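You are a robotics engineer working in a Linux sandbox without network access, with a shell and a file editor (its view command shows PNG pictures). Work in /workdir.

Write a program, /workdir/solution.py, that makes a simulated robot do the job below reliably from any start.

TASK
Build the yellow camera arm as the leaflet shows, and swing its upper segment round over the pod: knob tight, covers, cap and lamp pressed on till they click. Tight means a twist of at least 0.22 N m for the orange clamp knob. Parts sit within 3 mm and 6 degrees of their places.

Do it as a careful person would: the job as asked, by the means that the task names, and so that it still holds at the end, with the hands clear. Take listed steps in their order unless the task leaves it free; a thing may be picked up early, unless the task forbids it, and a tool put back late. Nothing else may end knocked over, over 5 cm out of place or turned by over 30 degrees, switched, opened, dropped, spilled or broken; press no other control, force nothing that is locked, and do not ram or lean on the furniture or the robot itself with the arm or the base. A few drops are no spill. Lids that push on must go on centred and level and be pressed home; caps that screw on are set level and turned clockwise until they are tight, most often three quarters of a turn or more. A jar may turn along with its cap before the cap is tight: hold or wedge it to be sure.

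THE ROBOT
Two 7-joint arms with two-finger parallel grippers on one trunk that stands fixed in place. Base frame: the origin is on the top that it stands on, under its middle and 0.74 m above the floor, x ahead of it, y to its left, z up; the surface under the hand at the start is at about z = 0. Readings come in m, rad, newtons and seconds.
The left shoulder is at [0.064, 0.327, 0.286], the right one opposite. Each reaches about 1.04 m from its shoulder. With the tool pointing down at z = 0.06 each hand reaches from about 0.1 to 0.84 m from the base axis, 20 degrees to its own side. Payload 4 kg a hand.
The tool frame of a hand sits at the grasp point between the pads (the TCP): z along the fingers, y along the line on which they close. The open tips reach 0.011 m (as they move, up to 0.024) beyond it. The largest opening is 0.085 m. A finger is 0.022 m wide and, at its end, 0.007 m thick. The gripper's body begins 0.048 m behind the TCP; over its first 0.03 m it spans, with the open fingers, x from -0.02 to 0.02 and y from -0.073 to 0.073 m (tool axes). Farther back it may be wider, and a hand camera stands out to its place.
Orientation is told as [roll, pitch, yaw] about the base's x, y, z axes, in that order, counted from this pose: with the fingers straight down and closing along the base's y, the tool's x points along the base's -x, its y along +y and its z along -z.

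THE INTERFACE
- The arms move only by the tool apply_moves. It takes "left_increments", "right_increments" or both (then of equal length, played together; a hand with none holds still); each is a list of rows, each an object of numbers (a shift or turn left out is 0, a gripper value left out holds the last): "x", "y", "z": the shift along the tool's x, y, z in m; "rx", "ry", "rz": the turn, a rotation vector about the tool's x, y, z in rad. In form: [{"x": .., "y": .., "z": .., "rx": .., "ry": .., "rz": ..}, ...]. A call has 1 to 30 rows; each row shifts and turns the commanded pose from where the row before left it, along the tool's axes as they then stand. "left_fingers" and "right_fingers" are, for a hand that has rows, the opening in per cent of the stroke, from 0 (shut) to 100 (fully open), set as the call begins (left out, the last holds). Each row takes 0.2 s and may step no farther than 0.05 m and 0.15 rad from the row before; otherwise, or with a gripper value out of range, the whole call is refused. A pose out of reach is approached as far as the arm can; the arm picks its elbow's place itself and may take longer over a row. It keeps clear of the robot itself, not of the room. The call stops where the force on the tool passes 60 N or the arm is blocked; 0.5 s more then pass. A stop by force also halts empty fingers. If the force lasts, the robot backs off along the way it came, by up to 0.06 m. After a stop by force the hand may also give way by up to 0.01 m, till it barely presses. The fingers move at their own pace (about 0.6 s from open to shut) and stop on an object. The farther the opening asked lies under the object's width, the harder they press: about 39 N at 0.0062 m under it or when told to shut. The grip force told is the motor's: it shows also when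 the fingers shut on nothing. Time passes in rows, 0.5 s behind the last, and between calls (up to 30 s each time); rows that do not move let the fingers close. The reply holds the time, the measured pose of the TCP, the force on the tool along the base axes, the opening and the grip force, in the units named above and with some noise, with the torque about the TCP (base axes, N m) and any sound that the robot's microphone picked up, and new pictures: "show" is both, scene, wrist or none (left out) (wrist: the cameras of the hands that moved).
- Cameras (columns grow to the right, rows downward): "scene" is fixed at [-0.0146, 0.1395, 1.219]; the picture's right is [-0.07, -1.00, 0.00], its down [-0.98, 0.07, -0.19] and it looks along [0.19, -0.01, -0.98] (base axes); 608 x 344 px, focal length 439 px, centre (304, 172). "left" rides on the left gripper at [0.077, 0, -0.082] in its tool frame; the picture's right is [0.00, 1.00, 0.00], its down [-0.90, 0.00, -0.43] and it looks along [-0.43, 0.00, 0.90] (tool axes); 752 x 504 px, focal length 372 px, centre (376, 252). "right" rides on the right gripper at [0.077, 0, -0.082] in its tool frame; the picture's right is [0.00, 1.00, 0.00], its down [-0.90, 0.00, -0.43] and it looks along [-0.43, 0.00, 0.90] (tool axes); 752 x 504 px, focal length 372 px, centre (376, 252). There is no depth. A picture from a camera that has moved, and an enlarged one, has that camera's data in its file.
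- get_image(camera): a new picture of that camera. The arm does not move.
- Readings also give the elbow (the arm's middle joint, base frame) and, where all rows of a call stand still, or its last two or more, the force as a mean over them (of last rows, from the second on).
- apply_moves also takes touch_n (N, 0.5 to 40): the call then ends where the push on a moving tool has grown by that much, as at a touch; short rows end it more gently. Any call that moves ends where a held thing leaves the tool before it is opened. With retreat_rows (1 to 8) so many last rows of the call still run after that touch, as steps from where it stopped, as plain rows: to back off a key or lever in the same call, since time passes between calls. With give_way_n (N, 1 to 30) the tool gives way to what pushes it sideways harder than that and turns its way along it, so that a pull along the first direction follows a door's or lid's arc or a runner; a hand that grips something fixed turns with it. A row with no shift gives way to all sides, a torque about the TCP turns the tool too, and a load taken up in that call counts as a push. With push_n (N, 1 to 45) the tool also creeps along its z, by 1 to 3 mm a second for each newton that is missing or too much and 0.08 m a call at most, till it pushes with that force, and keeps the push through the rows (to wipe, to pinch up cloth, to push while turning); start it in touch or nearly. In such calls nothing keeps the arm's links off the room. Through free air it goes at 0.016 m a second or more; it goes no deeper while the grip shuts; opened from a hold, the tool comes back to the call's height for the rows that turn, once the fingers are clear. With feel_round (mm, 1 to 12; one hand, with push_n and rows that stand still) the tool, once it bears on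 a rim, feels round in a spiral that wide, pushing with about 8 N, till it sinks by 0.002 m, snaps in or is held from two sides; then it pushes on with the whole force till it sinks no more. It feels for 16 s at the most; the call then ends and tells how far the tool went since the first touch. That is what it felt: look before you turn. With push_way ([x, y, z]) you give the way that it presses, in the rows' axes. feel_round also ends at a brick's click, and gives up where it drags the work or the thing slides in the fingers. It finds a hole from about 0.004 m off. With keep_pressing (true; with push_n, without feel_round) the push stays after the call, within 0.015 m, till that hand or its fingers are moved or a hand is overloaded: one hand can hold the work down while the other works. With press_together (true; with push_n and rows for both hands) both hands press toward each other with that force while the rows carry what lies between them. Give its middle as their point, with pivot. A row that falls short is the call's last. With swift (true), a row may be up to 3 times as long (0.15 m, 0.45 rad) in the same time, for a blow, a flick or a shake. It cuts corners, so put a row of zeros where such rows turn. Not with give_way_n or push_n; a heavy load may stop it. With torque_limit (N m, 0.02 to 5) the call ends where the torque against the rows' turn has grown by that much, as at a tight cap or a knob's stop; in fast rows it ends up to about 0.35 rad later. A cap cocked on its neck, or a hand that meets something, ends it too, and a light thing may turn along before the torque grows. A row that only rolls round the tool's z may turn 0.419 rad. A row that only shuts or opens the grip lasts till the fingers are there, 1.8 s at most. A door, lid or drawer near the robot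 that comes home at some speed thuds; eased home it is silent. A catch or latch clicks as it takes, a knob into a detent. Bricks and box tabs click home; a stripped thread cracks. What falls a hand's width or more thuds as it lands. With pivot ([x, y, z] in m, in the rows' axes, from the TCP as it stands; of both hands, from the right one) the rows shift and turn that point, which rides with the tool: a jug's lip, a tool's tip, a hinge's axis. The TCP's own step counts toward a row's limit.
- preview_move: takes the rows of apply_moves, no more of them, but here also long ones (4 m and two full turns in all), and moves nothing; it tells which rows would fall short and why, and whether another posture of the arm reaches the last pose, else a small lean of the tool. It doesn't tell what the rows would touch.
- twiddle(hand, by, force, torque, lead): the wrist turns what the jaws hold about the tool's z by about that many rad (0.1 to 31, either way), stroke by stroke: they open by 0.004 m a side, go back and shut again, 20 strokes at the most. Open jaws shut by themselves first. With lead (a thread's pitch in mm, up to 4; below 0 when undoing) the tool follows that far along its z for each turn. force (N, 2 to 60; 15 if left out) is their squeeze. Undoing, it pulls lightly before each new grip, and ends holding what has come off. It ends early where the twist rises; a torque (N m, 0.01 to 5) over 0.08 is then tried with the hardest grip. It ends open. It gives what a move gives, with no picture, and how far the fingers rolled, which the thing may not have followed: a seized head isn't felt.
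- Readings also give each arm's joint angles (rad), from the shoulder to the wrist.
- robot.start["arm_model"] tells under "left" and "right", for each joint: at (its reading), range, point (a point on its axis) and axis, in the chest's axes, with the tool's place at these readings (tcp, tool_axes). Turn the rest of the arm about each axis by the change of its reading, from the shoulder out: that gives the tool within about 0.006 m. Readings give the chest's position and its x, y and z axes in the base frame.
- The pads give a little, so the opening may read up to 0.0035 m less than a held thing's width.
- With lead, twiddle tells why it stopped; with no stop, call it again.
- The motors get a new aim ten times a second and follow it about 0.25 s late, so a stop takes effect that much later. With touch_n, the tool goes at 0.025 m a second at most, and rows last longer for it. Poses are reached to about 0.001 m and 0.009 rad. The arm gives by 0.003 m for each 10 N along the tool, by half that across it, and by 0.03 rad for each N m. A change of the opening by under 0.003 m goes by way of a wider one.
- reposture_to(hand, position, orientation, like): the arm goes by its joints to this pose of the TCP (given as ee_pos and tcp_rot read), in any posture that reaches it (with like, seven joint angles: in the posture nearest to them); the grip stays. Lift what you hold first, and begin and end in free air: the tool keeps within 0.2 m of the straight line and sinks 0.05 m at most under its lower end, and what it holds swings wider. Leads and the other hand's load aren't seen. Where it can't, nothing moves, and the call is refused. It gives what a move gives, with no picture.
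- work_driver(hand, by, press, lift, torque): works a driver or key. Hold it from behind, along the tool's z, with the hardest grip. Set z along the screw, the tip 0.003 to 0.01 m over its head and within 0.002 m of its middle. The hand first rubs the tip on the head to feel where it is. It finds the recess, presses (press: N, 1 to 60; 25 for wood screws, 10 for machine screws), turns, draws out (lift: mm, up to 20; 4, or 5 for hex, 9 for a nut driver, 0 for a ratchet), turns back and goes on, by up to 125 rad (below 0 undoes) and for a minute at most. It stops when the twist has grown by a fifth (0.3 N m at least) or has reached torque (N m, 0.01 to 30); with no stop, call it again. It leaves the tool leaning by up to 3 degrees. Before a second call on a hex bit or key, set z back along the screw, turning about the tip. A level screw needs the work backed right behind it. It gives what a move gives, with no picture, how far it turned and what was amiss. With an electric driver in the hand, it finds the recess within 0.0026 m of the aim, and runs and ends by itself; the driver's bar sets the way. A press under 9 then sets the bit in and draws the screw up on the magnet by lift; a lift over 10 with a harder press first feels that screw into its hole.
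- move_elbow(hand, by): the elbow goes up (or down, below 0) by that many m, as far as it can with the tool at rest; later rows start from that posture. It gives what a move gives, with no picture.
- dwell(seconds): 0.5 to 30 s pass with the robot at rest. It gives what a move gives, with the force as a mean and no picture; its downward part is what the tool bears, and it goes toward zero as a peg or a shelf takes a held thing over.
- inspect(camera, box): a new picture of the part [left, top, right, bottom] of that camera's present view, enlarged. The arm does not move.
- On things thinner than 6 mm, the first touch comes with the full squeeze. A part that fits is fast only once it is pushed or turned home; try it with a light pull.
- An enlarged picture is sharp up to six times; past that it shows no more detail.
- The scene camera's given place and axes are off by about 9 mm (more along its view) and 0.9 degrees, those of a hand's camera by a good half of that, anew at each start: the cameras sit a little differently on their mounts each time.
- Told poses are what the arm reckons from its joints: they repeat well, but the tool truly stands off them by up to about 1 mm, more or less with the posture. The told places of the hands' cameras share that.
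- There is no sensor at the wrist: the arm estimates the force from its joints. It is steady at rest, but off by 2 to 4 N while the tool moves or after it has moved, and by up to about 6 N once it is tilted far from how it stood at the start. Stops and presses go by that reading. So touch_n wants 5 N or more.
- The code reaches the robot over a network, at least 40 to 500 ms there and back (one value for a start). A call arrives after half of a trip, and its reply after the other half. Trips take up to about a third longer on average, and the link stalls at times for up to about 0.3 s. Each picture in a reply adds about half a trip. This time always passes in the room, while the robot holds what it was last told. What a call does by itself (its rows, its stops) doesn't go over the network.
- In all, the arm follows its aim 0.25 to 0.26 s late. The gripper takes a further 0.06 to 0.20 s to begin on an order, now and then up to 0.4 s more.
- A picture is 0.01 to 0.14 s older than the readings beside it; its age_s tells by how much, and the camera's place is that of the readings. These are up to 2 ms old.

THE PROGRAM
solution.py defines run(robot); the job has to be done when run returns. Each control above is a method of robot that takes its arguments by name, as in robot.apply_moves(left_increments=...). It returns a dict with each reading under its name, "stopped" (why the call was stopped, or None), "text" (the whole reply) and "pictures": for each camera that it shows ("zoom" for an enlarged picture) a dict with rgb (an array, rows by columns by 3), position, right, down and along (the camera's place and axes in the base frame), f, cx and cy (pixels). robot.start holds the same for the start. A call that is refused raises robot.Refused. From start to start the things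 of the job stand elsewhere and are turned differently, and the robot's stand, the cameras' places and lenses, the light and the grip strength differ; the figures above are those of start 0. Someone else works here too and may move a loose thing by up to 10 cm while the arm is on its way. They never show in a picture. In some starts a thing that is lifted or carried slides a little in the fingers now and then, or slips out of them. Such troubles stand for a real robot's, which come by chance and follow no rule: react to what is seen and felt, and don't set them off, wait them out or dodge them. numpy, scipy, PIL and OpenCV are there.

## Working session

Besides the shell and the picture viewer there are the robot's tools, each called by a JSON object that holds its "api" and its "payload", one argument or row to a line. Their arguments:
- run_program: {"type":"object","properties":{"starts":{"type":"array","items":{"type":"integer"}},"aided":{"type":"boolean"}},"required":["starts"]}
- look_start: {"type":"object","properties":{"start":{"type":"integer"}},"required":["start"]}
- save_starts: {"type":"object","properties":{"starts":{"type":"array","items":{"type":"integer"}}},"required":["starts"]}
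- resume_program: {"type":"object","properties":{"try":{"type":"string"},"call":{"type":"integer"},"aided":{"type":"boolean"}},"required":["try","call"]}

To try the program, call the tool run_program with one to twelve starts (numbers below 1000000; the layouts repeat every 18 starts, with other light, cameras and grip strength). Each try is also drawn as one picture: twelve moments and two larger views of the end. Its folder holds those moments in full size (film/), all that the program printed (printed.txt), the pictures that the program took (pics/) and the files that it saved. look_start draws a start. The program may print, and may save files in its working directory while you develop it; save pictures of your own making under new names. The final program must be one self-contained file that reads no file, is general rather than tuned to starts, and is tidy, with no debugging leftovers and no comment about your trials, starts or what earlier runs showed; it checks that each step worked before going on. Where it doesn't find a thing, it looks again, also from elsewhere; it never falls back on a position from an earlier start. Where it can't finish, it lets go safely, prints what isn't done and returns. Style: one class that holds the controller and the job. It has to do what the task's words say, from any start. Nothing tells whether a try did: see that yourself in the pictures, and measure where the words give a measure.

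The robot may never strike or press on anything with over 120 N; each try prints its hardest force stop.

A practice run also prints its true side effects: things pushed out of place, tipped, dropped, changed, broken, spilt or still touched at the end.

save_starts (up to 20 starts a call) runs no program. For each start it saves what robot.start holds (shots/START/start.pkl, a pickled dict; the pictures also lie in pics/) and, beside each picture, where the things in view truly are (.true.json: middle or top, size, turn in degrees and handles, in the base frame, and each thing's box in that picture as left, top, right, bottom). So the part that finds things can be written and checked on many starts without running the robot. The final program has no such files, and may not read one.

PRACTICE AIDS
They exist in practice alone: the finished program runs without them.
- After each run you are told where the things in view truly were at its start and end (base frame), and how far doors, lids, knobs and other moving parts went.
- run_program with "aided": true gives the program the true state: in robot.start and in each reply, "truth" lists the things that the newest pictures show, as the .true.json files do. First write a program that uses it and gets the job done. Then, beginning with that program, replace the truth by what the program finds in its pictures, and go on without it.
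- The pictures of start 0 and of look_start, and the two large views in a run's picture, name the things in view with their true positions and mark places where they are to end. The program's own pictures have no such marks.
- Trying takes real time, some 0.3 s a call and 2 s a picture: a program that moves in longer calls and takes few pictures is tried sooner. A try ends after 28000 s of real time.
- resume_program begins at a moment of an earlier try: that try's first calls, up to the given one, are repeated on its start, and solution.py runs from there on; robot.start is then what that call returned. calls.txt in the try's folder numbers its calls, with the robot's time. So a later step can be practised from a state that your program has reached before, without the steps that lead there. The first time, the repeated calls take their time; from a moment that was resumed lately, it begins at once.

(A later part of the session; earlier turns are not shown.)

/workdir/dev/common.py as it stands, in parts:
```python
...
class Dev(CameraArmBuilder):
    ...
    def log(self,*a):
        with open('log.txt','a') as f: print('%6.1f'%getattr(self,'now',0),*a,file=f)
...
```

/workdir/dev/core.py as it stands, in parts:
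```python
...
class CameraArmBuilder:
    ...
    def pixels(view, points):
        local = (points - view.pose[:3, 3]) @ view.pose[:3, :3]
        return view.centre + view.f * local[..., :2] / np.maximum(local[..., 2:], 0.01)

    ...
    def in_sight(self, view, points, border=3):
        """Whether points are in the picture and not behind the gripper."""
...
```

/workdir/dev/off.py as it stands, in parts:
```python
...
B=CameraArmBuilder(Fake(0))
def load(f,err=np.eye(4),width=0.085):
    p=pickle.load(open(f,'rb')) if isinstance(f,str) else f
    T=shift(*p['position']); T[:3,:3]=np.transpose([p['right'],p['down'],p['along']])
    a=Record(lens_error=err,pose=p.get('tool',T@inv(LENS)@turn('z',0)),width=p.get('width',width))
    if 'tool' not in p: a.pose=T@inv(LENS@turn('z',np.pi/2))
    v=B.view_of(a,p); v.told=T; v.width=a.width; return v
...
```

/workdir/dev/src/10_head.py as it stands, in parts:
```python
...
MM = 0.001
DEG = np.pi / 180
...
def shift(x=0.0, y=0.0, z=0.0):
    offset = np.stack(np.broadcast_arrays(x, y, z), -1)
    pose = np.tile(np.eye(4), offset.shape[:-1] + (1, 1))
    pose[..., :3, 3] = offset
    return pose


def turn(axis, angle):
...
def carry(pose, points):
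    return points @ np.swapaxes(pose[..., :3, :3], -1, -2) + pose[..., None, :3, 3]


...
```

```bash
cd /workdir; cat dev/src/60_handling.py dev/common.py dev/t_a.py dev/t_s.py dev/vv.py dev/build.py dev/lg.sh
```

```text
    # ---- Choosing grasps

    @staticmethod
    def bounds(name, pose):
        """The corners of the box round a part."""
        low = np.min([s.at + (*-s.core - s.radius, s.low) for s in SHAPES[name]], 0)
        high = np.max([s.at + (*s.core + s.radius, s.high) for s in SHAPES[name]], 0)
        return carry(pose, np.stack(np.meshgrid(*zip(low, high)), -1).reshape(-1, 3))

    def grasps(self, name, tilt):
        """Tool poses that take a part from where it is, with the closing line level."""
        pose, spec = self.poses[name], PARTS[name]
        drop = 0.0035 + 0.0075 * (np.cos(tilt) + abs(np.sin(tilt)))
        if abs(pose[2, 2]) > 0.7:
            middle = carry(pose, np.array([spec.along, 0, spec.tips]))[0] + (0, 0, drop)
            yaws = heading(pose[:, 0]) + np.linspace(0, 2 * np.pi, len(spec.turns), endpoint=False)
        else:
            middle = carry(pose, np.array([0, 0, spec.pinch]))[0]
            middle[2] = max(middle[2], middle[2] - spec.width / 2 + 0.0015 + drop)
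            yaws = heading(pose[:, 2]) + np.array([0, np.pi])
        return shift(*middle) @ turn('z', yaws) @ DOWN @ turn('y', tilt) @ shift(z=0.011 - fingertip(spec.width))

    def rate(self, arm, ways, width, skip):
        """Postures along ways (rows of poses that begin in the tightest place), and what each way costs."""
        q, slack = self.inverse(arm, ways.reshape(-1, 4, 4))
        q, slack = q.reshape(*ways.shape[:2], 7), slack.reshape(ways.shape[:2]).min(1)
        costs = np.full(len(ways), np.inf)
        usable = (slack > 0.06) & (abs(np.diff(q, axis=1)).max((1, 2)) < 1.2)
        if usable.any():
            clear = self.clearance(arm, q[usable].reshape(-1, 7), width, skip=skip, with_other=False)
            clear = clear.reshape(-1, ways.shape[1])
            tight = np.clip(1 - clear[:, 1:].min(1) / 0.009, 0, None)
            costs[usable] = np.where(clear.min(1) > -0.0003, 6 * tight ** 2 + 8 * np.maximum(0.22 - slack[usable], 0), np.inf)
        return q, costs

    @staticmethod
    def lookout(tools, height):
        """Where the hand waits above these poses, drawn back so that its camera sees past the fingers."""
        return shift(z=height) @ tools @ shift(-0.02)

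    def pick_ways(self, name, tools):
        back = tools[:, None] @ shift(z=[0, -0.008, -0.03, -0.075])
        return np.concatenate([back, shift(z=0.06) @ tools[:, None]], 1)

    def place_ways(self, name, hold):
        spec = PARTS[name]
        tools = shift(z=0.016 * (name == 'ring')) @ self.poses[spec.base] @ spec.place @ spec.turns @ inv(hold)
        above = shift(z=[0, 0.008, spec.entry / 2, spec.entry + 0.01]) @ tools[:, None]
        ways = np.concatenate([above, self.lookout(tools, spec.entry + 0.035 - 0.016 * (name == 'ring'))[:, None]], 1)
        return ways

    def best_place(self, arm, name, hold):
        ways = self.place_ways(name, hold)
        q, costs = self.rate(arm, ways, PARTS[name].width + 0.008, {name})
        costs += 0.15 * norm(q[:, -1] - arm.q, axis=1) + 3 * (1 + ways[:, 0, 2, 2])
        return Record(cost=costs.min(), way=ways[costs.argmin()], q=q[costs.argmin()])

    def plan(self, name):
        """The cheapest way for one hand to take a part and put it in its place."""
        options = []
        for arm in self.arms:
            for tilt in np.array([0, 15, -15, 30, -30, 45, -40]) * DEG:
                if options and min(option.cost for option in options) < 3 * (1 - np.cos(tilt)):
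                    continue
                ways = self.pick_ways(name, self.grasps(name, tilt))
                q, costs = self.rate(arm, ways, PARTS[name].width + 0.014, {name})
                costs += 0.15 * norm(q[:, 3] - arm.q, axis=1) + 2 * abs(tilt)
                for i in np.argsort(costs)[:1 if len(ways) > 2 else 2]:
                    if costs[i] < np.inf:
                        place = self.best_place(arm, name, inv(ways[i, 0]) @ self.poses[name])
                        options.append(Record(arm=arm, tilt=tilt, way=ways[i], q=q[i], cost=costs[i] + place.cost))
        return min(options, key=lambda option: option.cost, default=None)

    # ---- Handling parts

    def set_fingers(self, arm, opening):
        return self.play(arm, [np.zeros(6)], opening=opening)

    def refit(self, view, name, spread, frame=None, within=1.0, hiders=()):
        """Fits one thing to a view; all the others near it only hide it."""
        pose = self.poses[name]
        frame = shift(*self.bounds(name, pose).mean(0)) if frame is None else frame
        hiders = [*hiders, *((SHAPES[other], at) for other, at in self.poses.items() if other != name and
                             norm(at[:3, 3] - frame[:3, 3]) < 0.3)]
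        return self.fit([(view, [(SHAPES[name], pose)])], frame, spread, hiders, within)

    def pick(self, name, plan):
        arm, spec = plan.arm, PARTS[name]
        self.travel(arm, plan.q[3], plan.q)
        self.set_fingers(arm, spec.width + 0.014)
        view = self.look(arm, self.bounds(name, self.poses[name]))
        turning = 0.03 * (len(spec.turns) < 3 or abs(self.poses[name][2, 2]) < 0.7)
        found = self.refit(view, name, (0.003, 0.003, 0, 0, 0, turning))
        self.poses[name] = found.move @ self.poses[name]
        tool = found.move @ plan.way[0]
        self.glide(arm, tool @ shift(z=-0.015))
        self.glide(arm, tool, pace=0.006, touch_n=8)
        self.set_fingers(arm, spec.width - self.squeeze)
        arm.held, arm.hold = name, inv(arm.pose) @ self.poses.pop(name)
        arm.hold[1, 3] -= carry(arm.hold, np.array([spec.along, 0, spec.pinch]))[0, 1]
        self.glide(arm, shift(z=0.06) @ arm.pose, pace=0.02)
import pickle, time, os
from PIL import Image
NAMES={'bronze thrust ring':'ring','yellow jointed arm':'arm','red locating pin':'pin','test pod':'pod','thick washer':'washer','nylon sleeve':'sleeve','round camera':'camera','orange clamp knob':'knob','long cable cover':'long','short cable cover':'short','grey elbow cap':'cap','green signal lamp':'lamp','parts holder':'holder'}
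class Dev(CameraArmBuilder):
    """Logs calls, keeps pictures."""
    def log(self,*a):
        with open('log.txt','a') as f: print('%6.1f'%getattr(self,'now',0),*a,file=f)
    def call(self,control,**k):
        self.ncall=getattr(self,'ncall',0)+1
        try: r=super().call(control,**k)
        except self.robot.Refused as e:
            self.log('REFUSED',control,str(e)[:300]); raise
        self.now=r['time']; self.last=r
        side=k.get('hand') or ('left' if 'left_increments' in k else 'right')
        arm=self.arms[side=='right']
        known=('time','left_','right_','chest','left joints','right joints')
        extra=[l for l in r['text'].split('\n') if l and not l.startswith(known)]
        opts={a:(len(b) if a.endswith('increments') else np.round(b,3).tolist() if not isinstance(b,(str,bool)) else b) for a,b in k.items() if a not in('like','position','orientation','hand')}
        self.log(' ',control[:5],side[0],' '.join('%s=%s'%(a.replace(side+'_','')[:9],b) for a,b in opts.items()),'p',np.round(arm.pose[:3,3]*1000,1).tolist(),'w%.1f'%(arm.width*1000),'g%.0f'%r[side+'_gripper_force'],'F',r[side+'_ft_force'],'q3 %.2f'%arm.q[2],'STOP' if r['stopped'] else '',' | '.join(e[:260] for e in extra if not e.startswith(('pic','Pic','scene','truth'))))
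        return r
    def keep(self,pic,name,**more):
        pickle.dump(dict(pic,**more),open(name+'.pkl','wb'))
    def truth_poses(self,truth):
        for t in truth:
            if t['name'] in NAMES:
                n=NAMES[t['name']]
                self.poses[n]=shift(*t['centre'])@turn('z',t['yaw']*DEG)@turn('x',t['tilt']*DEG)@shift(z=-t['size'][2]/2)
    def look(self,arm,points=None):
        v=super().look(arm,points); self.nv=getattr(self,'nv',0)+1
        d=dict(vars(v)); d.pop('image'); d.update(poses=dict(self.poses),held=arm.held,hold=arm.hold,side=arm.side,width=arm.width,lens=arm.lens)
        pickle.dump(d,open('v%03d.pkl'%self.nv,'wb')); self.log('VIEW',self.nv,arm.side,'zoom %.1f'%(v.f/372)); return v
    def fit(self,*a,**k):
        r=super().fit(*a,**k)
        if not getattr(self,'quiet',0): self.log('   fit',np.round(r.step*np.repeat([1000,1/DEG],3),2).tolist(),'sup %.2f n %d'%(r.support,r.count))
        return r
class A(Dev):
    squeeze=0.01
    def look(self,arm,points=None):
        v=super().look(arm,points); self.nv=getattr(self,'nv',0)+1
        d=dict(vars(v)); d.pop('image'); d.update(poses=dict(self.poses),held=arm.held,hold=arm.hold,side=arm.side,width=arm.width)
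        pickle.dump(d,open('v%03d.pkl'%self.nv,'wb')); self.log('VIEW',self.nv,'zoom %.1f'%(v.f/372)); return v
    def fit(self,*a,**k):
        r=super().fit(*a,**k); self.log('   fit',np.round(r.step*np.repeat([1000,1/DEG],3),2).tolist(),'sup %.2f n %d'%(r.support,r.count)); return r
    def put(self,arm):
        name=arm.held; spec=PARTS[name]
        p=self.best_place(arm,name,arm.hold); self.log('PLACE',name,'cost %.2f'%p.cost)
        self.travel(arm,p.q[-1],p.q)
        goal=self.poses[spec.base]@spec.place
        mouth=goal@shift(0.17 if name=='arm' else 0,0,spec.entry)
        view=self.look(arm,np.vstack([self.bounds(name,arm.pose@arm.hold),self.bounds(name,goal),mouth[:3,3]]))
        self.poses[name]=arm.pose@arm.hold
        f=self.refit(view,name,(0.0015,0.0007,0.0,0,0.03,0.003*(len(spec.turns)<3)),frame=arm.pose@shift(z=0.012))
        self.refit(view,name,(0.0015,0.0007,0.002,0.01,0.03,0.01),frame=arm.pose@shift(z=0.012))
        old=arm.hold; arm.hold=inv(arm.pose)@f.move@self.poses[name]; self.poses[name]=arm.pose@arm.hold
        self.refit(view,spec.base,(0.0015,0.0015,0.002,0,0,0.003),frame=shift(*mouth[:3,3]),within=0.07)
        f=self.refit(view,spec.base,(0.0015,0.0015,0,0,0,0.003),frame=shift(*mouth[:3,3]),within=0.07)
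        self.poses[spec.base]=f.move@self.poses[spec.base]; del self.poses[name]
        tool=f.move@p.way[0]@old@inv(arm.hold)
        gap=spec.entry-0.016*(name=='ring')
        self.glide(arm,shift(z=gap+0.015)@tool,shift(z=gap+0.006)@tool,pace=0.015)
        self.log('  off',np.round(step_of(inv(tool)@shift(z=-gap-0.006)@arm.pose)*np.repeat([1000,1/DEG],3),2))
        r=self.glide(arm,shift(z=-0.003*(name!='ring'))@tool,pace=0.003,touch_n=12 if name=='arm' else 8)
        self.log('  off',np.round(step_of(inv(tool)@arm.pose)*np.repeat([1000,1/DEG],3),2))
        if arm.pose[2,3]-tool[2,3]>0.003 and name!='knob' or spec.clicks:
            self.play(arm,[np.zeros(6)]*5,push_n=20,feel_round=3,push_way=(-arm.pose[2,:3]).tolist())
            self.log('  off',np.round(step_of(inv(tool)@arm.pose)*np.repeat([1000,1/DEG],3),2))
        if name=='knob':
            for i in range(3):
                r=self.call('twiddle',hand=arm.side,by=12,force=20,torque=0.3,lead=1.25); print(r['text'][-500:])
                if r['stopped']: break
        self.poses[name]=shift(z=-0.016*(name=='ring'))@tool@arm.hold; arm.held=None
        self.set_fingers(arm,spec.width+0.010)
        self.glide(arm,shift(z=0.02)@arm.pose,pace=0.01); self.glide(arm,self.lookout(arm.pose,0.05))
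        view=self.look(arm,self.bounds(name,self.poses[name]))
        self.refit(view,name,(0.002,0.002,0.002,0,0,0.01*(len(spec.turns)<3)))
        if name=='arm': self.poses['lower']=self.poses['upper']=self.poses.pop('arm')
    def swing(self):
        best=None
        for arm in self.arms:
            for x in (0.10,):
                g=shift(x,0,0.04)@turn('z',[0,np.pi])@DOWN@shift(z=-fingertip(0.042))
                ways=self.poses['upper']@turn('z',np.linspace(0,122,7)*DEG)@g[:,None]
                ways=np.concatenate([shift(z=0.06)@ways[:,:1],ways],1)
                q,c=self.rate(arm,ways,0.056,{'upper'}); self.log('swing',arm.side,c)
                if best is None or c.min()<best[0]: best=c.min(),arm,ways[c.argmin()],q[c.argmin()],g[c.argmin()]
        _,arm,way,q,g=best
        self.travel(arm,q[0],q); self.set_fingers(arm,0.056)
        view=self.look(arm,self.bounds('upper',self.poses['upper']))
        f=self.refit(view,'upper',(0.002,0.002,0,0,0,0.02)); U=f.move@self.poses['upper']
        self.glide(arm,U@g,pace=0.02); self.set_fingers(arm,0.038)
        for a in range(0,120,20):
            self.glide(arm,*(U@turn('z',np.arange(a+4,a+21,4)*DEG)@g)); self.log('   T',self.last[arm.side+'_ft_torque'])
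        for a in (121,122,123):
            self.glide(arm,U@turn('z',a*DEG)@g); self.log('   T',self.last[arm.side+'_ft_torque'])
        self.set_fingers(arm,0.056); self.glide(arm,shift(z=0.1)@arm.pose)
        self.poses['upper']=U@turn('z',120*DEG)
        view=self.look(arm,self.bounds('upper',self.poses['upper']))
        f=self.refit(view,'upper',(0.001,0.001,0,0,0,0.03),frame=self.poses['upper']); self.poses['upper']=f.move@self.poses['upper']
def run(robot):
    b=A(robot); b.truth_poses(robot.start['truth']); b.poses['rig']=shift(0.4505,0.171,0)
    b.poses['arm']=b.poses['arm']@turn('z',np.pi)@shift(-0.107)
    for a in b.arms:
        b.travel(a,b.tucked(0,1.5)); b.log('CAL',b.calibrate(a))
    for name in ['pod','ring','arm','pin','swing','washer','knob','cap','short','long','sleeve','camera','lamp']:
        b.log('=====',name)
        if name=='swing': b.swing(); continue
        p=b.plan(name)
        if p is None or p.cost==np.inf: b.log('NO PLAN'); continue
        b.log('PLAN',p.arm.side,p.tilt/DEG,p.cost); b.squeeze=0.003 if name=='pod' else 0.008
        b.pick(name,p); b.put(p.arm)
class Spy:
    def __init__(s,r): s.r=r; s.truth={t['name']:t for t in r.start['truth']}
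    def __getattr__(s,k): return getattr(s.r,k)
    def get_image(s,**k):
        x=s.r.get_image(**k); s.truth.update({t['name']:t for t in x.get('truth',[])}); return x
def run(robot):
    robot=Spy(robot); b=Dev(robot); b.find_rig(); print([round(float(a.lens_support),2) for a in b.arms],np.round(step_of(b.poses['rig'])[[0,1,5]],3))
    for a in b.arms:
        d=dict(vars(a.first_view)); d.pop('image'); d.update(poses=dict(b.poses),held=None); pickle.dump(d,open('v%03d.pkl'%(90+(a.side=='right')),'wb'))
    for x,y in ((0,0.27),(0,-0.5),(-0.25,-0.45),(-0.25,0.25),(-0.22,-0.1)):
        try:
            if b.view_at(carry(b.poses['rig'],np.array([x,y,0]))[0],0.42) is None: print('no view',x,y)
        except RuntimeError as e: print(x,y,e)
    pickle.dump(robot.truth,open('truth.pkl','wb'))
"""vv.py run n[:name] ... : views with the model drawn on (poses as they stood before the fit)"""
from off import *
def getv(run,n):
    d=pickle.load(open(glob.glob('/workdir/runs/%s*/v%03d.pkl'%(run,n))[0],'rb')); v=Record(**d)
    v.image=cv2.GaussianBlur(np.sqrt(v.rgb.astype('f4')/255),(0,0),0.7); return v
if __name__=='__main__':
  ims=[];names=[]; n_=len(sys.argv)-2; W=752 if n_<=4 else 600 if n_<=9 else 450; H=W*504//752
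  for a in sys.argv[2:]:
    run=sys.argv[1]
    if '/' in a: run,a=a.split('/')
    n,*nm=a.split(':'); v=getv(run,int(n)); P=dict(v.poses)
    if v.held: P[v.held]=v.tool@v.hold
    nm=[x for x in nm if x in P]
    ims.append(draw(v,[(SHAPES[x],P[x]) for x in nm],crop=False,size=(W,H)) if nm else cv2.resize((255*(v.rgb/255.)**0.75).astype('u1'),(W,H),interpolation=cv2.INTER_AREA)); names.append(a)
  if os.path.exists('/workdir/dev/t.png'): os.remove('/workdir/dev/t.png')
  sheet(ims,min(n_,2 if n_<=4 else 3 if n_<=9 else 4),(W,H),names)
"""build.py [devfile]: joins dev/src/*.py (and a dev tail) into solution.py; the plain join goes to dev/core.py"""
import glob,sys
src=''.join(open(f).read() for f in sorted(glob.glob('/workdir/dev/src/*.py')))
open('/workdir/dev/core.py','w').write(src)
if len(sys.argv)>1 and sys.argv[1]=='core': sys.exit()
tail=''.join('\n\n'+open(f).read() for f in sys.argv[1:])
open('/workdir/solution.py','w').write(src+tail)
#!/bin/bash
# lg.sh run [from] [to] : compact log
f=$(ls -d /workdir/runs/$1*|head -1)/log.txt
awk -v a="${2:-0}" -v b="${3:-99999}" '$1+0>=a && $1+0<=b' $f | grep -v ' dwell ' | sed -e 's/increment=/n/; s/q3 [-0-9.]*//; s/, /,/g; s/  */ /g; s/stopped in row/row/; s/ (left hand)//; s/ (right hand)//; s/the force on the tool changed by as much as was asked.*/touch/; s/push_way=[^ ]*//' | cut -c1-${W:-210}
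```

View /workdir/start0/pics/000_scene.png

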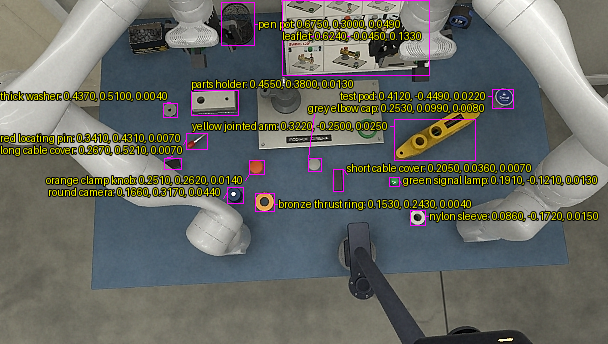

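```bash
cd /workdir/dev; cat off.py fake.py; ls ../runs/013_start5 ../runs/013_start1; python3 - <<'E'
import pickle
t=pickle.load(open('/workdir/runs/013_start5/truth.pkl','rb'))
for k,v in t.items(): print(v)
E
```

```text
"""offline helpers"""
import os; os.environ['OMP_NUM_THREADS']=os.environ['OPENBLAS_NUM_THREADS']='1'
import sys,pickle,glob,time,os; sys.path.insert(0,'/workdir/dev')
from fake import Fake
from core import *
import core
np.set_printoptions(precision=2,suppress=True,linewidth=170)
B=CameraArmBuilder(Fake(0))
def load(f,err=np.eye(4),width=0.085):
    p=pickle.load(open(f,'rb')) if isinstance(f,str) else f
    T=shift(*p['position']); T[:3,:3]=np.transpose([p['right'],p['down'],p['along']])
    a=Record(lens_error=err,pose=p.get('tool',T@inv(LENS)@turn('z',0)),width=p.get('width',width))
    if 'tool' not in p: a.pose=T@inv(LENS@turn('z',np.pi/2))
    v=B.view_of(a,p); v.told=T; v.width=a.width; return v
def draw(view,bodies,hiders=(),scale=1,gamma=0.75,crop=True,size=None):
    e=B.visible_edges(view,bodies,hiders,(bodies[0][1][:3,3],9))
    px=B.pixels(view,e[:,:3]); im=(255*(view.rgb/255.)**gamma).astype('u1')
    lo=np.array([0,0]);hi=np.array(im.shape[1::-1])
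    if crop and len(px): lo=np.maximum(px.min(0)-12,0).astype(int); hi=np.minimum(px.max(0)+12,hi).astype(int)
    im=im[lo[1]:hi[1],lo[0]:hi[0]]
    if size: scale=min(size[0]/im.shape[1],size[1]/im.shape[0])
    im=cv2.resize(im,None,fx=scale,fy=scale,interpolation=cv2.INTER_CUBIC)
    for u,v in (px-lo+0.5)*scale-0.5: cv2.circle(im,(int(u*16),int(v*16)),12,(255,0,255),-1,cv2.LINE_AA,4)
    return im
def sheet(ims,cols,size,names=None,out='/workdir/dev/t.png'):
    W=np.zeros((size[1]*((len(ims)+cols-1)//cols),size[0]*cols,3),'u1')
    for i,m in enumerate(ims):
        m=m[:size[1],:size[0]].copy()
        if names: cv2.putText(m,names[i],(2,12),0,0.45,(255,255,0))
        W[i//cols*size[1]:,i%cols*size[0]:][:m.shape[0],:m.shape[1]]=m
    cv2.imwrite(out,W[...,::-1])
def ortho(view,O,ex,ez,xr,zr,res,step,gamma=0.7):
    xs=np.arange(xr[0],xr[1],res); zs=np.arange(zr[1],zr[0],-res)
    P=np.asarray(O)+MM*(xs[None,:,None]*np.asarray(ex)+zs[:,None,None]*np.asarray(ez))
    im=cv2.remap(view.rgb,B.pixels(view,P).astype('f4'),None,cv2.INTER_CUBIC)
    im=(255*(im/255.)**gamma).astype(np.uint8); ov=im.copy()
    for x in np.arange(np.ceil(xr[0]/step)*step,xr[1],step):
        u=int(round((x-xr[0])/res)); cv2.line(ov,(u,0),(u,im.shape[0]),(255,0,0),1); cv2.putText(im,'%d'%round(x),(u+1,10),0,0.35,(255,255,0))
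    for z in np.arange(np.ceil(zr[0]/step)*step,zr[1],step):
        v=int(round((zr[1]-z)/res)); cv2.line(ov,(0,v),(im.shape[1],v),(255,0,0),1); cv2.putText(im,'%d'%round(z),(0,v-1),0,0.35,(255,255,0))
    return cv2.addWeighted(im,0.75,ov,0.25,0)
import pickle,json,glob,numpy as np,sys,time
sys.path.insert(0,'/workdir'); sys.path.insert(0,'/workdir/dev')
class Fake:
    class Refused(Exception): pass
    def __init__(s,i):
        s.start=pickle.load(open(f'/workdir/shots/{i}/start.pkl','rb'))
        d={}
        for f in glob.glob(f'/workdir/shots/{i}/pics/*.true.json'):
            for t in json.load(open(f))['things']: d[t['name']]=t
        s.start['truth']=list(d.values())
../runs/013_start1:
calls.txt
film
film.png
log.txt
pics
printed.txt
solution.py
truth.pkl
v001.pkl
v002.pkl
v003.pkl
v004.pkl
v005.pkl
v090.pkl
v091.pkl

../runs/013_start5:
calls.txt
film
film.png
log.txt
pics
printed.txt
solution.py
truth.pkl
v001.pkl
v002.pkl
v003.pkl
v004.pkl
v005.pkl
v006.pkl
v090.pkl
v091.pkl
{'name': 'bronze thrust ring', 'centre': [0.209, 0.704, 0.004], 'size': [0.05, 0.05, 0.008], 'yaw': -139.0, 'tilt': 0, 'foot_top_z': [0.0, 0.008]}
{'name': 'yellow jointed arm', 'centre': [-0.17, -0.003, 0.025], 'size': [0.263, 0.051, 0.05], 'yaw': -80.0, 'tilt': 0, 'foot_top_z': [0.0, 0.05]}
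{'name': 'red locating pin', 'centre': [0.294, 0.611, 0.007], 'size': [0.018, 0.018, 0.064], 'yaw': -8.0, 'tilt': 84, 'foot_top_z': [-0.006, 0.021]}
{'name': 'test pod', 'centre': [0.23, -0.173, 0.022], 'size': [0.05, 0.05, 0.045], 'yaw': 153.0, 'tilt': 0, 'foot_top_z': [0.0, 0.045]}
{'name': 'thick washer', 'centre': [-0.075, 0.577, 0.004], 'size': [0.037, 0.037, 0.008], 'yaw': 51.0, 'tilt': 0, 'foot_top_z': [0.0, 0.008]}
{'name': 'nylon sleeve', 'centre': [0.327, -0.155, 0.015], 'size': [0.039, 0.039, 0.03], 'yaw': -162.0, 'tilt': 0, 'foot_top_z': [0.0, 0.03]}
{'name': 'round camera', 'centre': [0.341, 0.444, 0.044], 'size': [0.038, 0.038, 0.088], 'yaw': 152.0, 'tilt': 0, 'foot_top_z': [0.0, 0.088]}
{'name': 'orange clamp knob', 'centre': [0.023, 0.184, 0.014], 'size': [0.039, 0.039, 0.027], 'yaw': -121.0, 'tilt': 0, 'foot_top_z': [0.0, 0.027]}
{'name': 'long cable cover', 'centre': [-0.008, 0.456, 0.007], 'size': [0.086, 0.026, 0.013], 'yaw': 139.0, 'tilt': 0, 'foot_top_z': [0.0, 0.013]}
{'name': 'short cable cover', 'centre': [0.139, 0.001, 0.007], 'size': [0.062, 0.026, 0.013], 'yaw': 130.0, 'tilt': 0, 'foot_top_z': [0.0, 0.013]}
{'name': 'green signal lamp', 'centre': [-0.058, 0.166, 0.013], 'size': [0.024, 0.024, 0.026], 'yaw': -165.0, 'tilt': 0, 'foot_top_z': [0.0, 0.026]}
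{'name': 'pen pot', 'centre': [0.425, 0.45, 0.049], 'size': [0.08, 0.08, 0.098], 'yaw': -90.0, 'tilt': 0, 'foot_top_z': [0.0, 0.098]}
{'name': 'leaflet', 'centre': [0.374, 0.105, 0.133], 'size': [0.42, 0.193, 0.265], 'yaw': -90.0, 'tilt': 0, 'foot_top_z': [0.0, 0.265]}
{'name': 'insulating tape', 'centre': [0.4, 0.58, 0.01], 'size': [0.062, 0.062, 0.019], 'yaw': -90.0, 'tilt': 0, 'foot_top_z': [0.0, 0.019]}
{'name': 'parts holder', 'centre': [0.205, 0.53, 0.013], 'size': [0.136, 0.068, 0.026], 'yaw': -90.0, 'tilt': 0, 'foot_top_z': [0.0, 0.026]}
{'name': 'box of wood screws', 'centre': [0.41, 0.72, 0.026], 'size': [0.112, 0.072, 0.052], 'yaw': -84.0, 'tilt': 0, 'foot_top_z': [0.0, 0.052]}
{'name': 'grey elbow cap', 'centre': [0.103, -0.127, 0.008], 'size': [0.036, 0.036, 0.015], 'yaw': 13.0, 'tilt': 0, 'foot_top_z': [0.0, 0.015]}
{'name': 'tape measure', 'centre': [0.425, -0.21, 0.033], 'size': [0.072, 0.032, 0.067], 'yaw': -110.0, 'tilt': 1, 'foot_top_z': [0.0, 0.067]}
{'name': 'two-way radio', 'centre': [0.42, -0.33, 0.093], 'size': [0.058, 0.034, 0.185], 'yaw': -78.0, 'tilt': 0, 'foot_top_z': [0.0, 0.185]}
{'name': 'camera arm upper segment', 'centre': [-0.159, -0.065, 0.049], 'handles': [[-0.166, -0.025, 0.049]], 'moves': 'turns', 'axis': [0.0, 0.0, 1.0], 'pivot': [-0.151, -0.109, 0.038], 'now': 0.0, 'shut_open': [0.0, 120.0]}
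```

```bash
cd /workdir/dev; python3 build.py core; python3 vv.py 013_start5 1 2 3 4 5 90 91
```

```text
(no output)
```

View /workdir/dev/t.png

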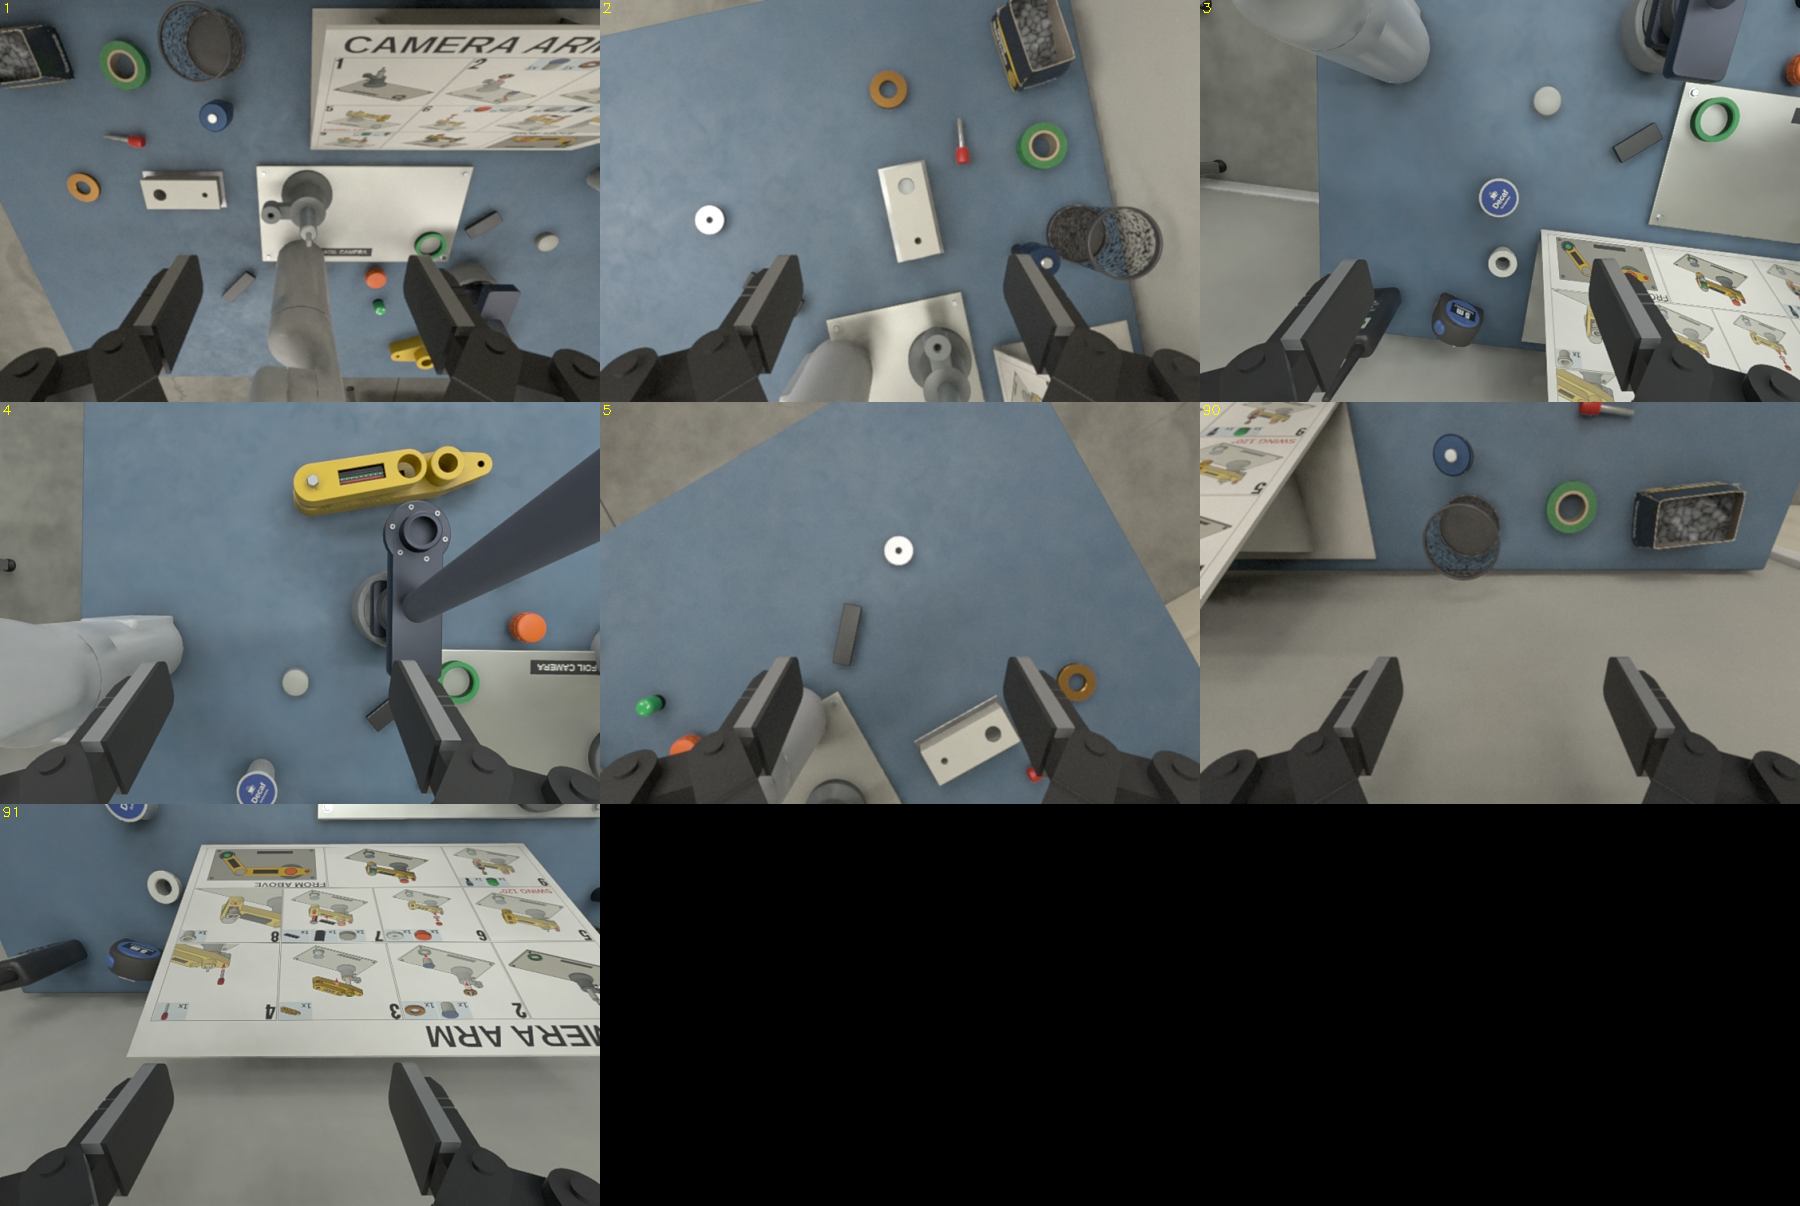

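```bash
cd /workdir/dev; cat > sd.py <<'E'
"""survey data"""
from vv import *
NAMES={'bronze thrust ring':'ring','yellow jointed arm':'arm','red locating pin':'pin','test pod':'pod','thick washer':'washer','nylon sleeve':'sleeve','round camera':'camera','orange clamp knob':'knob','long cable cover':'long','short cable cover':'short','grey elbow cap':'cap','green signal lamp':'lamp','parts holder':'holder'}
STARTS=(1,2,3,5,6,9,10,11,13,14,15,16)
def loadv(f):
    d=pickle.load(open(f,'rb')); v=Record(**d); v.file=f
    v.image=cv2.GaussianBlur(np.sqrt(v.rgb.astype('f4')/255),(0,0),0.7); return v
def data(s):
    D='/workdir/runs/013_start%d/'%s
    vs=[loadv(f) for f in sorted(glob.glob(D+'v*.pkl'))]
    T={}
    for t in pickle.load(open(D+'truth.pkl','rb')).values():
        if t['name'] in NAMES:
            n=NAMES[t['name']]
            T[n]=shift(*t['centre'])@turn('z',t['yaw']*DEG)@turn('x',t['tilt']*DEG)@shift(z=-t['size'][2]/2)
            if n=='arm': T[n]=T[n]@turn('z',np.pi)@shift(-0.107)
    return vs,T,vs[-1].poses['rig']
E
cat > c1.py <<'E'
from sd import *
spots={'ring':(19,0,8),'arm':(20,0,58),'pin':(0,0,55),'pod':(0,15,45),'washer':(12,0,8),'sleeve':(15,0,30),'camera':(13,0,82),'knob':(0,0,27),'long':(0,0,12),'short':(0,0,12),'cap':(0,0,14),'lamp':(0,0,24),'holder':(0,0,26)}
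C={n:[] for n in spots}; M=[]
for s in STARTS:
    vs,T,rig=data(s); row=[]
    for v in vs:
        g=carry(rig,np.stack(np.meshgrid(np.arange(-.4,.2,.01),np.arange(-.65,.45,.01),0),-1).reshape(-1,3)); g=g[B.in_sight(v,g)]
        if len(g)<300: continue
        px=B.pixels(v,g).astype(int); c=v.image[px[:,1],px[:,0]]; c=c[c[:,2]>1.08*c[:,0]]; mat=np.median(c,0); M.append(mat); row.append(mat)
        for n,p in spots.items():
            if n not in T: continue
            P=carry(T[n],np.array([p])*MM)
            if B.in_sight(v,P,10)[0]:
                u=B.pixels(v,P)[0].round().astype(int); C[n].append(v.image[u[1],u[0]]/mat)
    print(s,np.round(row,2).tolist()[:4], sorted(set(spots)-set(T)))
M=np.array(M); print(np.median(M,0), M.std(0))
for n in C:
    c=np.array(C[n])*np.median(M,0); l=c.mean(1,keepdims=True)
    print('%-7s %3d'%(n,len(c)),np.median(c,0),'lum',np.percentile(l,[10,50,90]),'chroma',np.median(c/l,0),np.percentile(abs(c/l-np.median(c/l,0)).max(1),[50,80,90]))
E
python3 c1.py
```

```text
1 [[0.550000011920929, 0.6000000238418579, 0.6200000047683716], [0.5, 0.550000011920929, 0.5799999833106995], [0.5199999809265137, 0.5799999833106995, 0.6100000143051147], [0.5299999713897705, 0.5799999833106995, 0.6100000143051147]] []
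2 [[0.5299999713897705, 0.5799999833106995, 0.6100000143051147], [0.5099999904632568, 0.5600000023841858, 0.5899999737739563], [0.5299999713897705, 0.5799999833106995, 0.6100000143051147], [0.5699999928474426, 0.6200000047683716, 0.6499999761581421]] []
3 [[0.5299999713897705, 0.5799999833106995, 0.6100000143051147], [0.5699999928474426, 0.6200000047683716, 0.6399999856948853], [0.5699999928474426, 0.6200000047683716, 0.6499999761581421], [0.5099999904632568, 0.5699999928474426, 0.6000000238418579]] []
5 [[0.5400000214576721, 0.5899999737739563, 0.6200000047683716], [0.5799999833106995, 0.6299999952316284, 0.6700000166893005], [0.5099999904632568, 0.5799999833106995, 0.6200000047683716], [0.5199999809265137, 0.5899999737739563, 0.6299999952316284]] []
6 [[0.46000000834465027, 0.5099999904632568, 0.5400000214576721], [0.5, 0.5400000214576721, 0.5600000023841858], [0.5199999809265137, 0.5600000023841858, 0.5899999737739563], [0.5, 0.550000011920929, 0.5799999833106995]] []
9 [[0.5199999809265137, 0.5600000023841858, 0.5899999737739563], [0.5, 0.550000011920929, 0.5799999833106995], [0.5, 0.550000011920929, 0.5799999833106995], [0.5299999713897705, 0.5699999928474426, 0.6000000238418579]] []
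10 [[0.5299999713897705, 0.5699999928474426, 0.6000000238418579], [0.550000011920929, 0.6100000143051147, 0.6499999761581421], [0.5600000023841858, 0.6200000047683716, 0.6499999761581421], [0.5, 0.550000011920929, 0.5799999833106995]] []
11 [[0.5199999809265137, 0.5600000023841858, 0.5899999737739563], [0.5400000214576721, 0.5899999737739563, 0.6200000047683716], [0.5600000023841858, 0.6100000143051147, 0.6499999761581421], [0.5099999904632568, 0.5600000023841858, 0.5799999833106995]] []
13 [[0.5199999809265137, 0.5699999928474426, 0.6100000143051147], [0.5199999809265137, 0.5699999928474426, 0.6100000143051147], [0.5199999809265137, 0.5799999833106995, 0.6200000047683716], [0.5199999809265137, 0.5799999833106995, 0.6200000047683716]] []
14 [[0.5799999833106995, 0.6299999952316284, 0.6700000166893005], [0.5199999809265137, 0.5799999833106995, 0.6200000047683716], [0.5899999737739563, 0.6399999856948853, 0.6800000071525574], [0.5099999904632568, 0.5699999928474426, 0.6100000143051147]] []
15 [[0.5199999809265137, 0.5699999928474426, 0.6100000143051147], [0.49000000953674316, 0.550000011920929, 0.5799999833106995], [0.47999998927116394, 0.5400000214576721, 0.5799999833106995], [0.5400000214576721, 0.5899999737739563, 0.6299999952316284]] []
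16 [[0.550000011920929, 0.6299999952316284, 0.6800000071525574], [0.5, 0.550000011920929, 0.5799999833106995], [0.5400000214576721, 0.5899999737739563, 0.6200000047683716], [0.5199999809265137, 0.5899999737739563, 0.6499999761581421]] []
[0.52 0.57 0.6 ] [0.03 0.03 0.03]
ring     28 [0.78 0.64 0.42] lum [0.49 0.61 0.72] chroma [1.27 1.05 0.68] [0.01 0.02 0.04]
arm      29 [0.86 0.78 0.45] lum [0.63 0.7  0.74] chroma [1.24 1.12 0.64] [0.06 0.12 0.17]
pin      32 [0.74 0.47 0.45] lum [0.45 0.54 0.59] chroma [1.39 0.82 0.79] [0.09 0.36 0.47]
pod      36 [0.48 0.52 0.66] lum [0.5  0.55 0.67] chroma [0.87 0.94 1.18] [0.06 0.08 0.1 ]
washer   31 [0.81 0.81 0.8 ] lum [0.64 0.81 0.99] chroma [1.01 1.01 0.99] [0.01 0.03 0.03]
sleeve   34 [0.86 0.85 0.81] lum [0.81 0.84 0.86] chroma [1.03 1.01 0.96] [0.   0.01 0.01]
camera   26 [0.35 0.42 0.51] lum [0.33 0.43 0.57] chroma [0.84 0.99 1.18] [0.01 0.03 0.11]
knob     32 [0.87 0.58 0.43] lum [0.59 0.63 0.67] chroma [1.4  0.93 0.67] [0.05 0.06 0.1 ]
long     30 [0.47 0.47 0.46] lum [0.34 0.46 0.55] chroma [1.01 1.01 0.98] [0.01 0.02 0.04]
short    34 [0.41 0.41 0.4 ] lum [0.33 0.4  0.53] chroma [1.02 1.01 0.98] [0.01 0.02 0.02]
cap      39 [0.74 0.73 0.69] lum [0.69 0.72 0.75] chroma [1.02 1.01 0.96] [0.01 0.01 0.01]
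lamp     39 [0.42 0.75 0.51] lum [0.54 0.57 0.77] chroma [0.75 1.34 0.92] [0.03 0.13 0.27]
holder   35 [0.82 0.81 0.78] lum [0.77 0.8  0.85] chroma [1.03 1.01 0.96] [0.01 0.01 0.01]
```

```bash
cd /workdir/dev; cat > c2.py <<'E'
from sd import *
spots={'ring':(19,0,8),'arm':(20,0,58),'pin':(0,0,55),'pod':(0,19,45),'washer':(12,0,8),'sleeve':(15,0,30),'camera':(13,0,82),'knob':(0,0,27),'long':(0,0,12),'short':(0,0,12),'cap':(0,0,14),'lamp':(0,0,24),'holder':(0,0,26)}
C={n:[] for n in spots}; C['mat']=[]
for s in STARTS:
    vs,T,rig=data(s); row=[]
    for v in vs:
        g=carry(rig,np.stack(np.meshgrid(np.arange(-.35,-.17,.03),np.arange(-.6,.4,.03),0),-1).reshape(-1,3)); g=g[B.in_sight(v,g)]
        px=B.pixels(v,g).astype(int); c=v.image[px[:,1],px[:,0]]; C['mat']+=list(c[c[:,2]>1.03*c[:,0]])
        for n,p in spots.items():
            P=carry(T[n],np.array([p])*MM)
            if B.in_sight(v,P,10)[0]:
                u=B.pixels(v,P)[0].round().astype(int); C[n].append(v.image[u[1],u[0]])
for n in C:
    c=np.array(C[n]); t=np.log(c[:,[0,2]]/c[:,1:2])
    print('%-7s'%n,'r',np.percentile(t[:,0],[3,15,50,85,97]),'b',np.percentile(t[:,1],[3,15,50,85,97]),'g',np.percentile(c[:,1],[3,15,50,85,97]))
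E
python3 c2.py; ls ../shots
```

```text
ring    r [0.16 0.18 0.19 0.21 0.23] b [-0.54 -0.46 -0.44 -0.4  -0.38] g [0.47 0.55 0.65 0.73 0.78]
arm     r [0.09 0.09 0.11 0.12 0.12] b [-0.96 -0.86 -0.57 -0.44 -0.36] g [0.72 0.75 0.78 0.82 0.87]
pin     r [-0.12 -0.06  0.51  0.68  0.71] b [-0.11 -0.09 -0.05  0.03  0.06] g [0.34 0.39 0.47 0.54 0.56]
pod     r [-0.16 -0.14 -0.12 -0.06 -0.02] b [0.06 0.23 0.3  0.31 0.33] g [0.43 0.44 0.48 0.55 0.72]
washer  r [-0.04 -0.01  0.    0.01  0.02] b [-0.07 -0.06 -0.02  0.    0.  ] g [0.62 0.64 0.9  0.99 1.  ]
sleeve  r [-0.01 -0.    0.01  0.02  0.02] b [-0.07 -0.06 -0.05 -0.04 -0.04] g [0.76 0.79 0.84 0.86 0.94]
camera  r [-0.23 -0.19 -0.15 -0.13 -0.01] b [-0.02  0.14  0.17  0.18  0.2 ] g [0.33 0.34 0.42 0.56 0.62]
knob    r [0.33 0.38 0.41 0.45 0.46] b [-0.53 -0.45 -0.33 -0.25 -0.23] g [0.55 0.56 0.59 0.62 0.65]
long    r [-0.04 -0.    0.01  0.03  0.03] b [-0.09 -0.06 -0.03 -0.01 -0.01] g [0.32 0.35 0.48 0.56 0.6 ]
short   r [-0.02 -0.01  0.01  0.02  0.03] b [-0.06 -0.05 -0.03 -0.02 -0.01] g [0.32 0.34 0.41 0.51 0.58]
cap     r [-0.01 -0.    0.01  0.02  0.02] b [-0.07 -0.06 -0.06 -0.04 -0.04] g [0.64 0.7  0.73 0.78 0.81]
lamp    r [-0.68 -0.64 -0.59 -0.21 -0.05] b [-0.42 -0.4  -0.38 -0.17 -0.05] g [0.67 0.72 0.75 0.83 0.94]
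holder  r [-0.03  0.01  0.02  0.02  0.03] b [-0.07 -0.07 -0.06 -0.05 -0.03] g [0.77 0.78 0.82 0.87 0.91]
mat     r [-0.14 -0.11 -0.09 -0.07 -0.05] b [0.03 0.04 0.05 0.07 0.08] g [0.43 0.54 0.59 0.64 0.68]
0
1
10
11
12
13
14
15
16
17
2
3
4
5
6
7
8
9
```

```bash
cd /workdir/dev; python3 - <<'E'
import pickle,glob,json
for i in range(18):
    d={}
    for f in glob.glob(f'/workdir/shots/{i}/pics/*.true.json'):
        for t in json.load(open(f))['things']: d[t['name']]=t
    print(i,[(t['name'][:12],t['tilt'],t['centre'][2]) for t in d.values() if t.get('tilt',0)>1 and t['name']!='tape measure'])
E
python3 vv.py 012_start0 1 2 3 4 5 6 7 8 9 10 11 12
```

```text
0 [('red locating', 84, 0.007)]
1 [('red locating', 84, 0.007)]
2 [('red locating', 88, 0.008)]
3 [('red locating', 84, 0.007)]
4 [('red locating', 84, 0.007)]
5 [('red locating', 84, 0.007)]
6 [('red locating', 89, 0.009)]
7 [('red locating', 84, 0.007)]
8 [('red locating', 84, 0.007)]
9 []
10 [('red locating', 84, 0.007)]
11 [('red locating', 84, 0.007)]
12 [('red locating', 84, 0.007)]
13 [('red locating', 84, 0.007)]
14 [('red locating', 95, 0.011)]
15 [('red locating', 84, 0.007), ('round camera', 90, 0.027)]
16 []
17 [('red locating', 84, 0.007)]
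```

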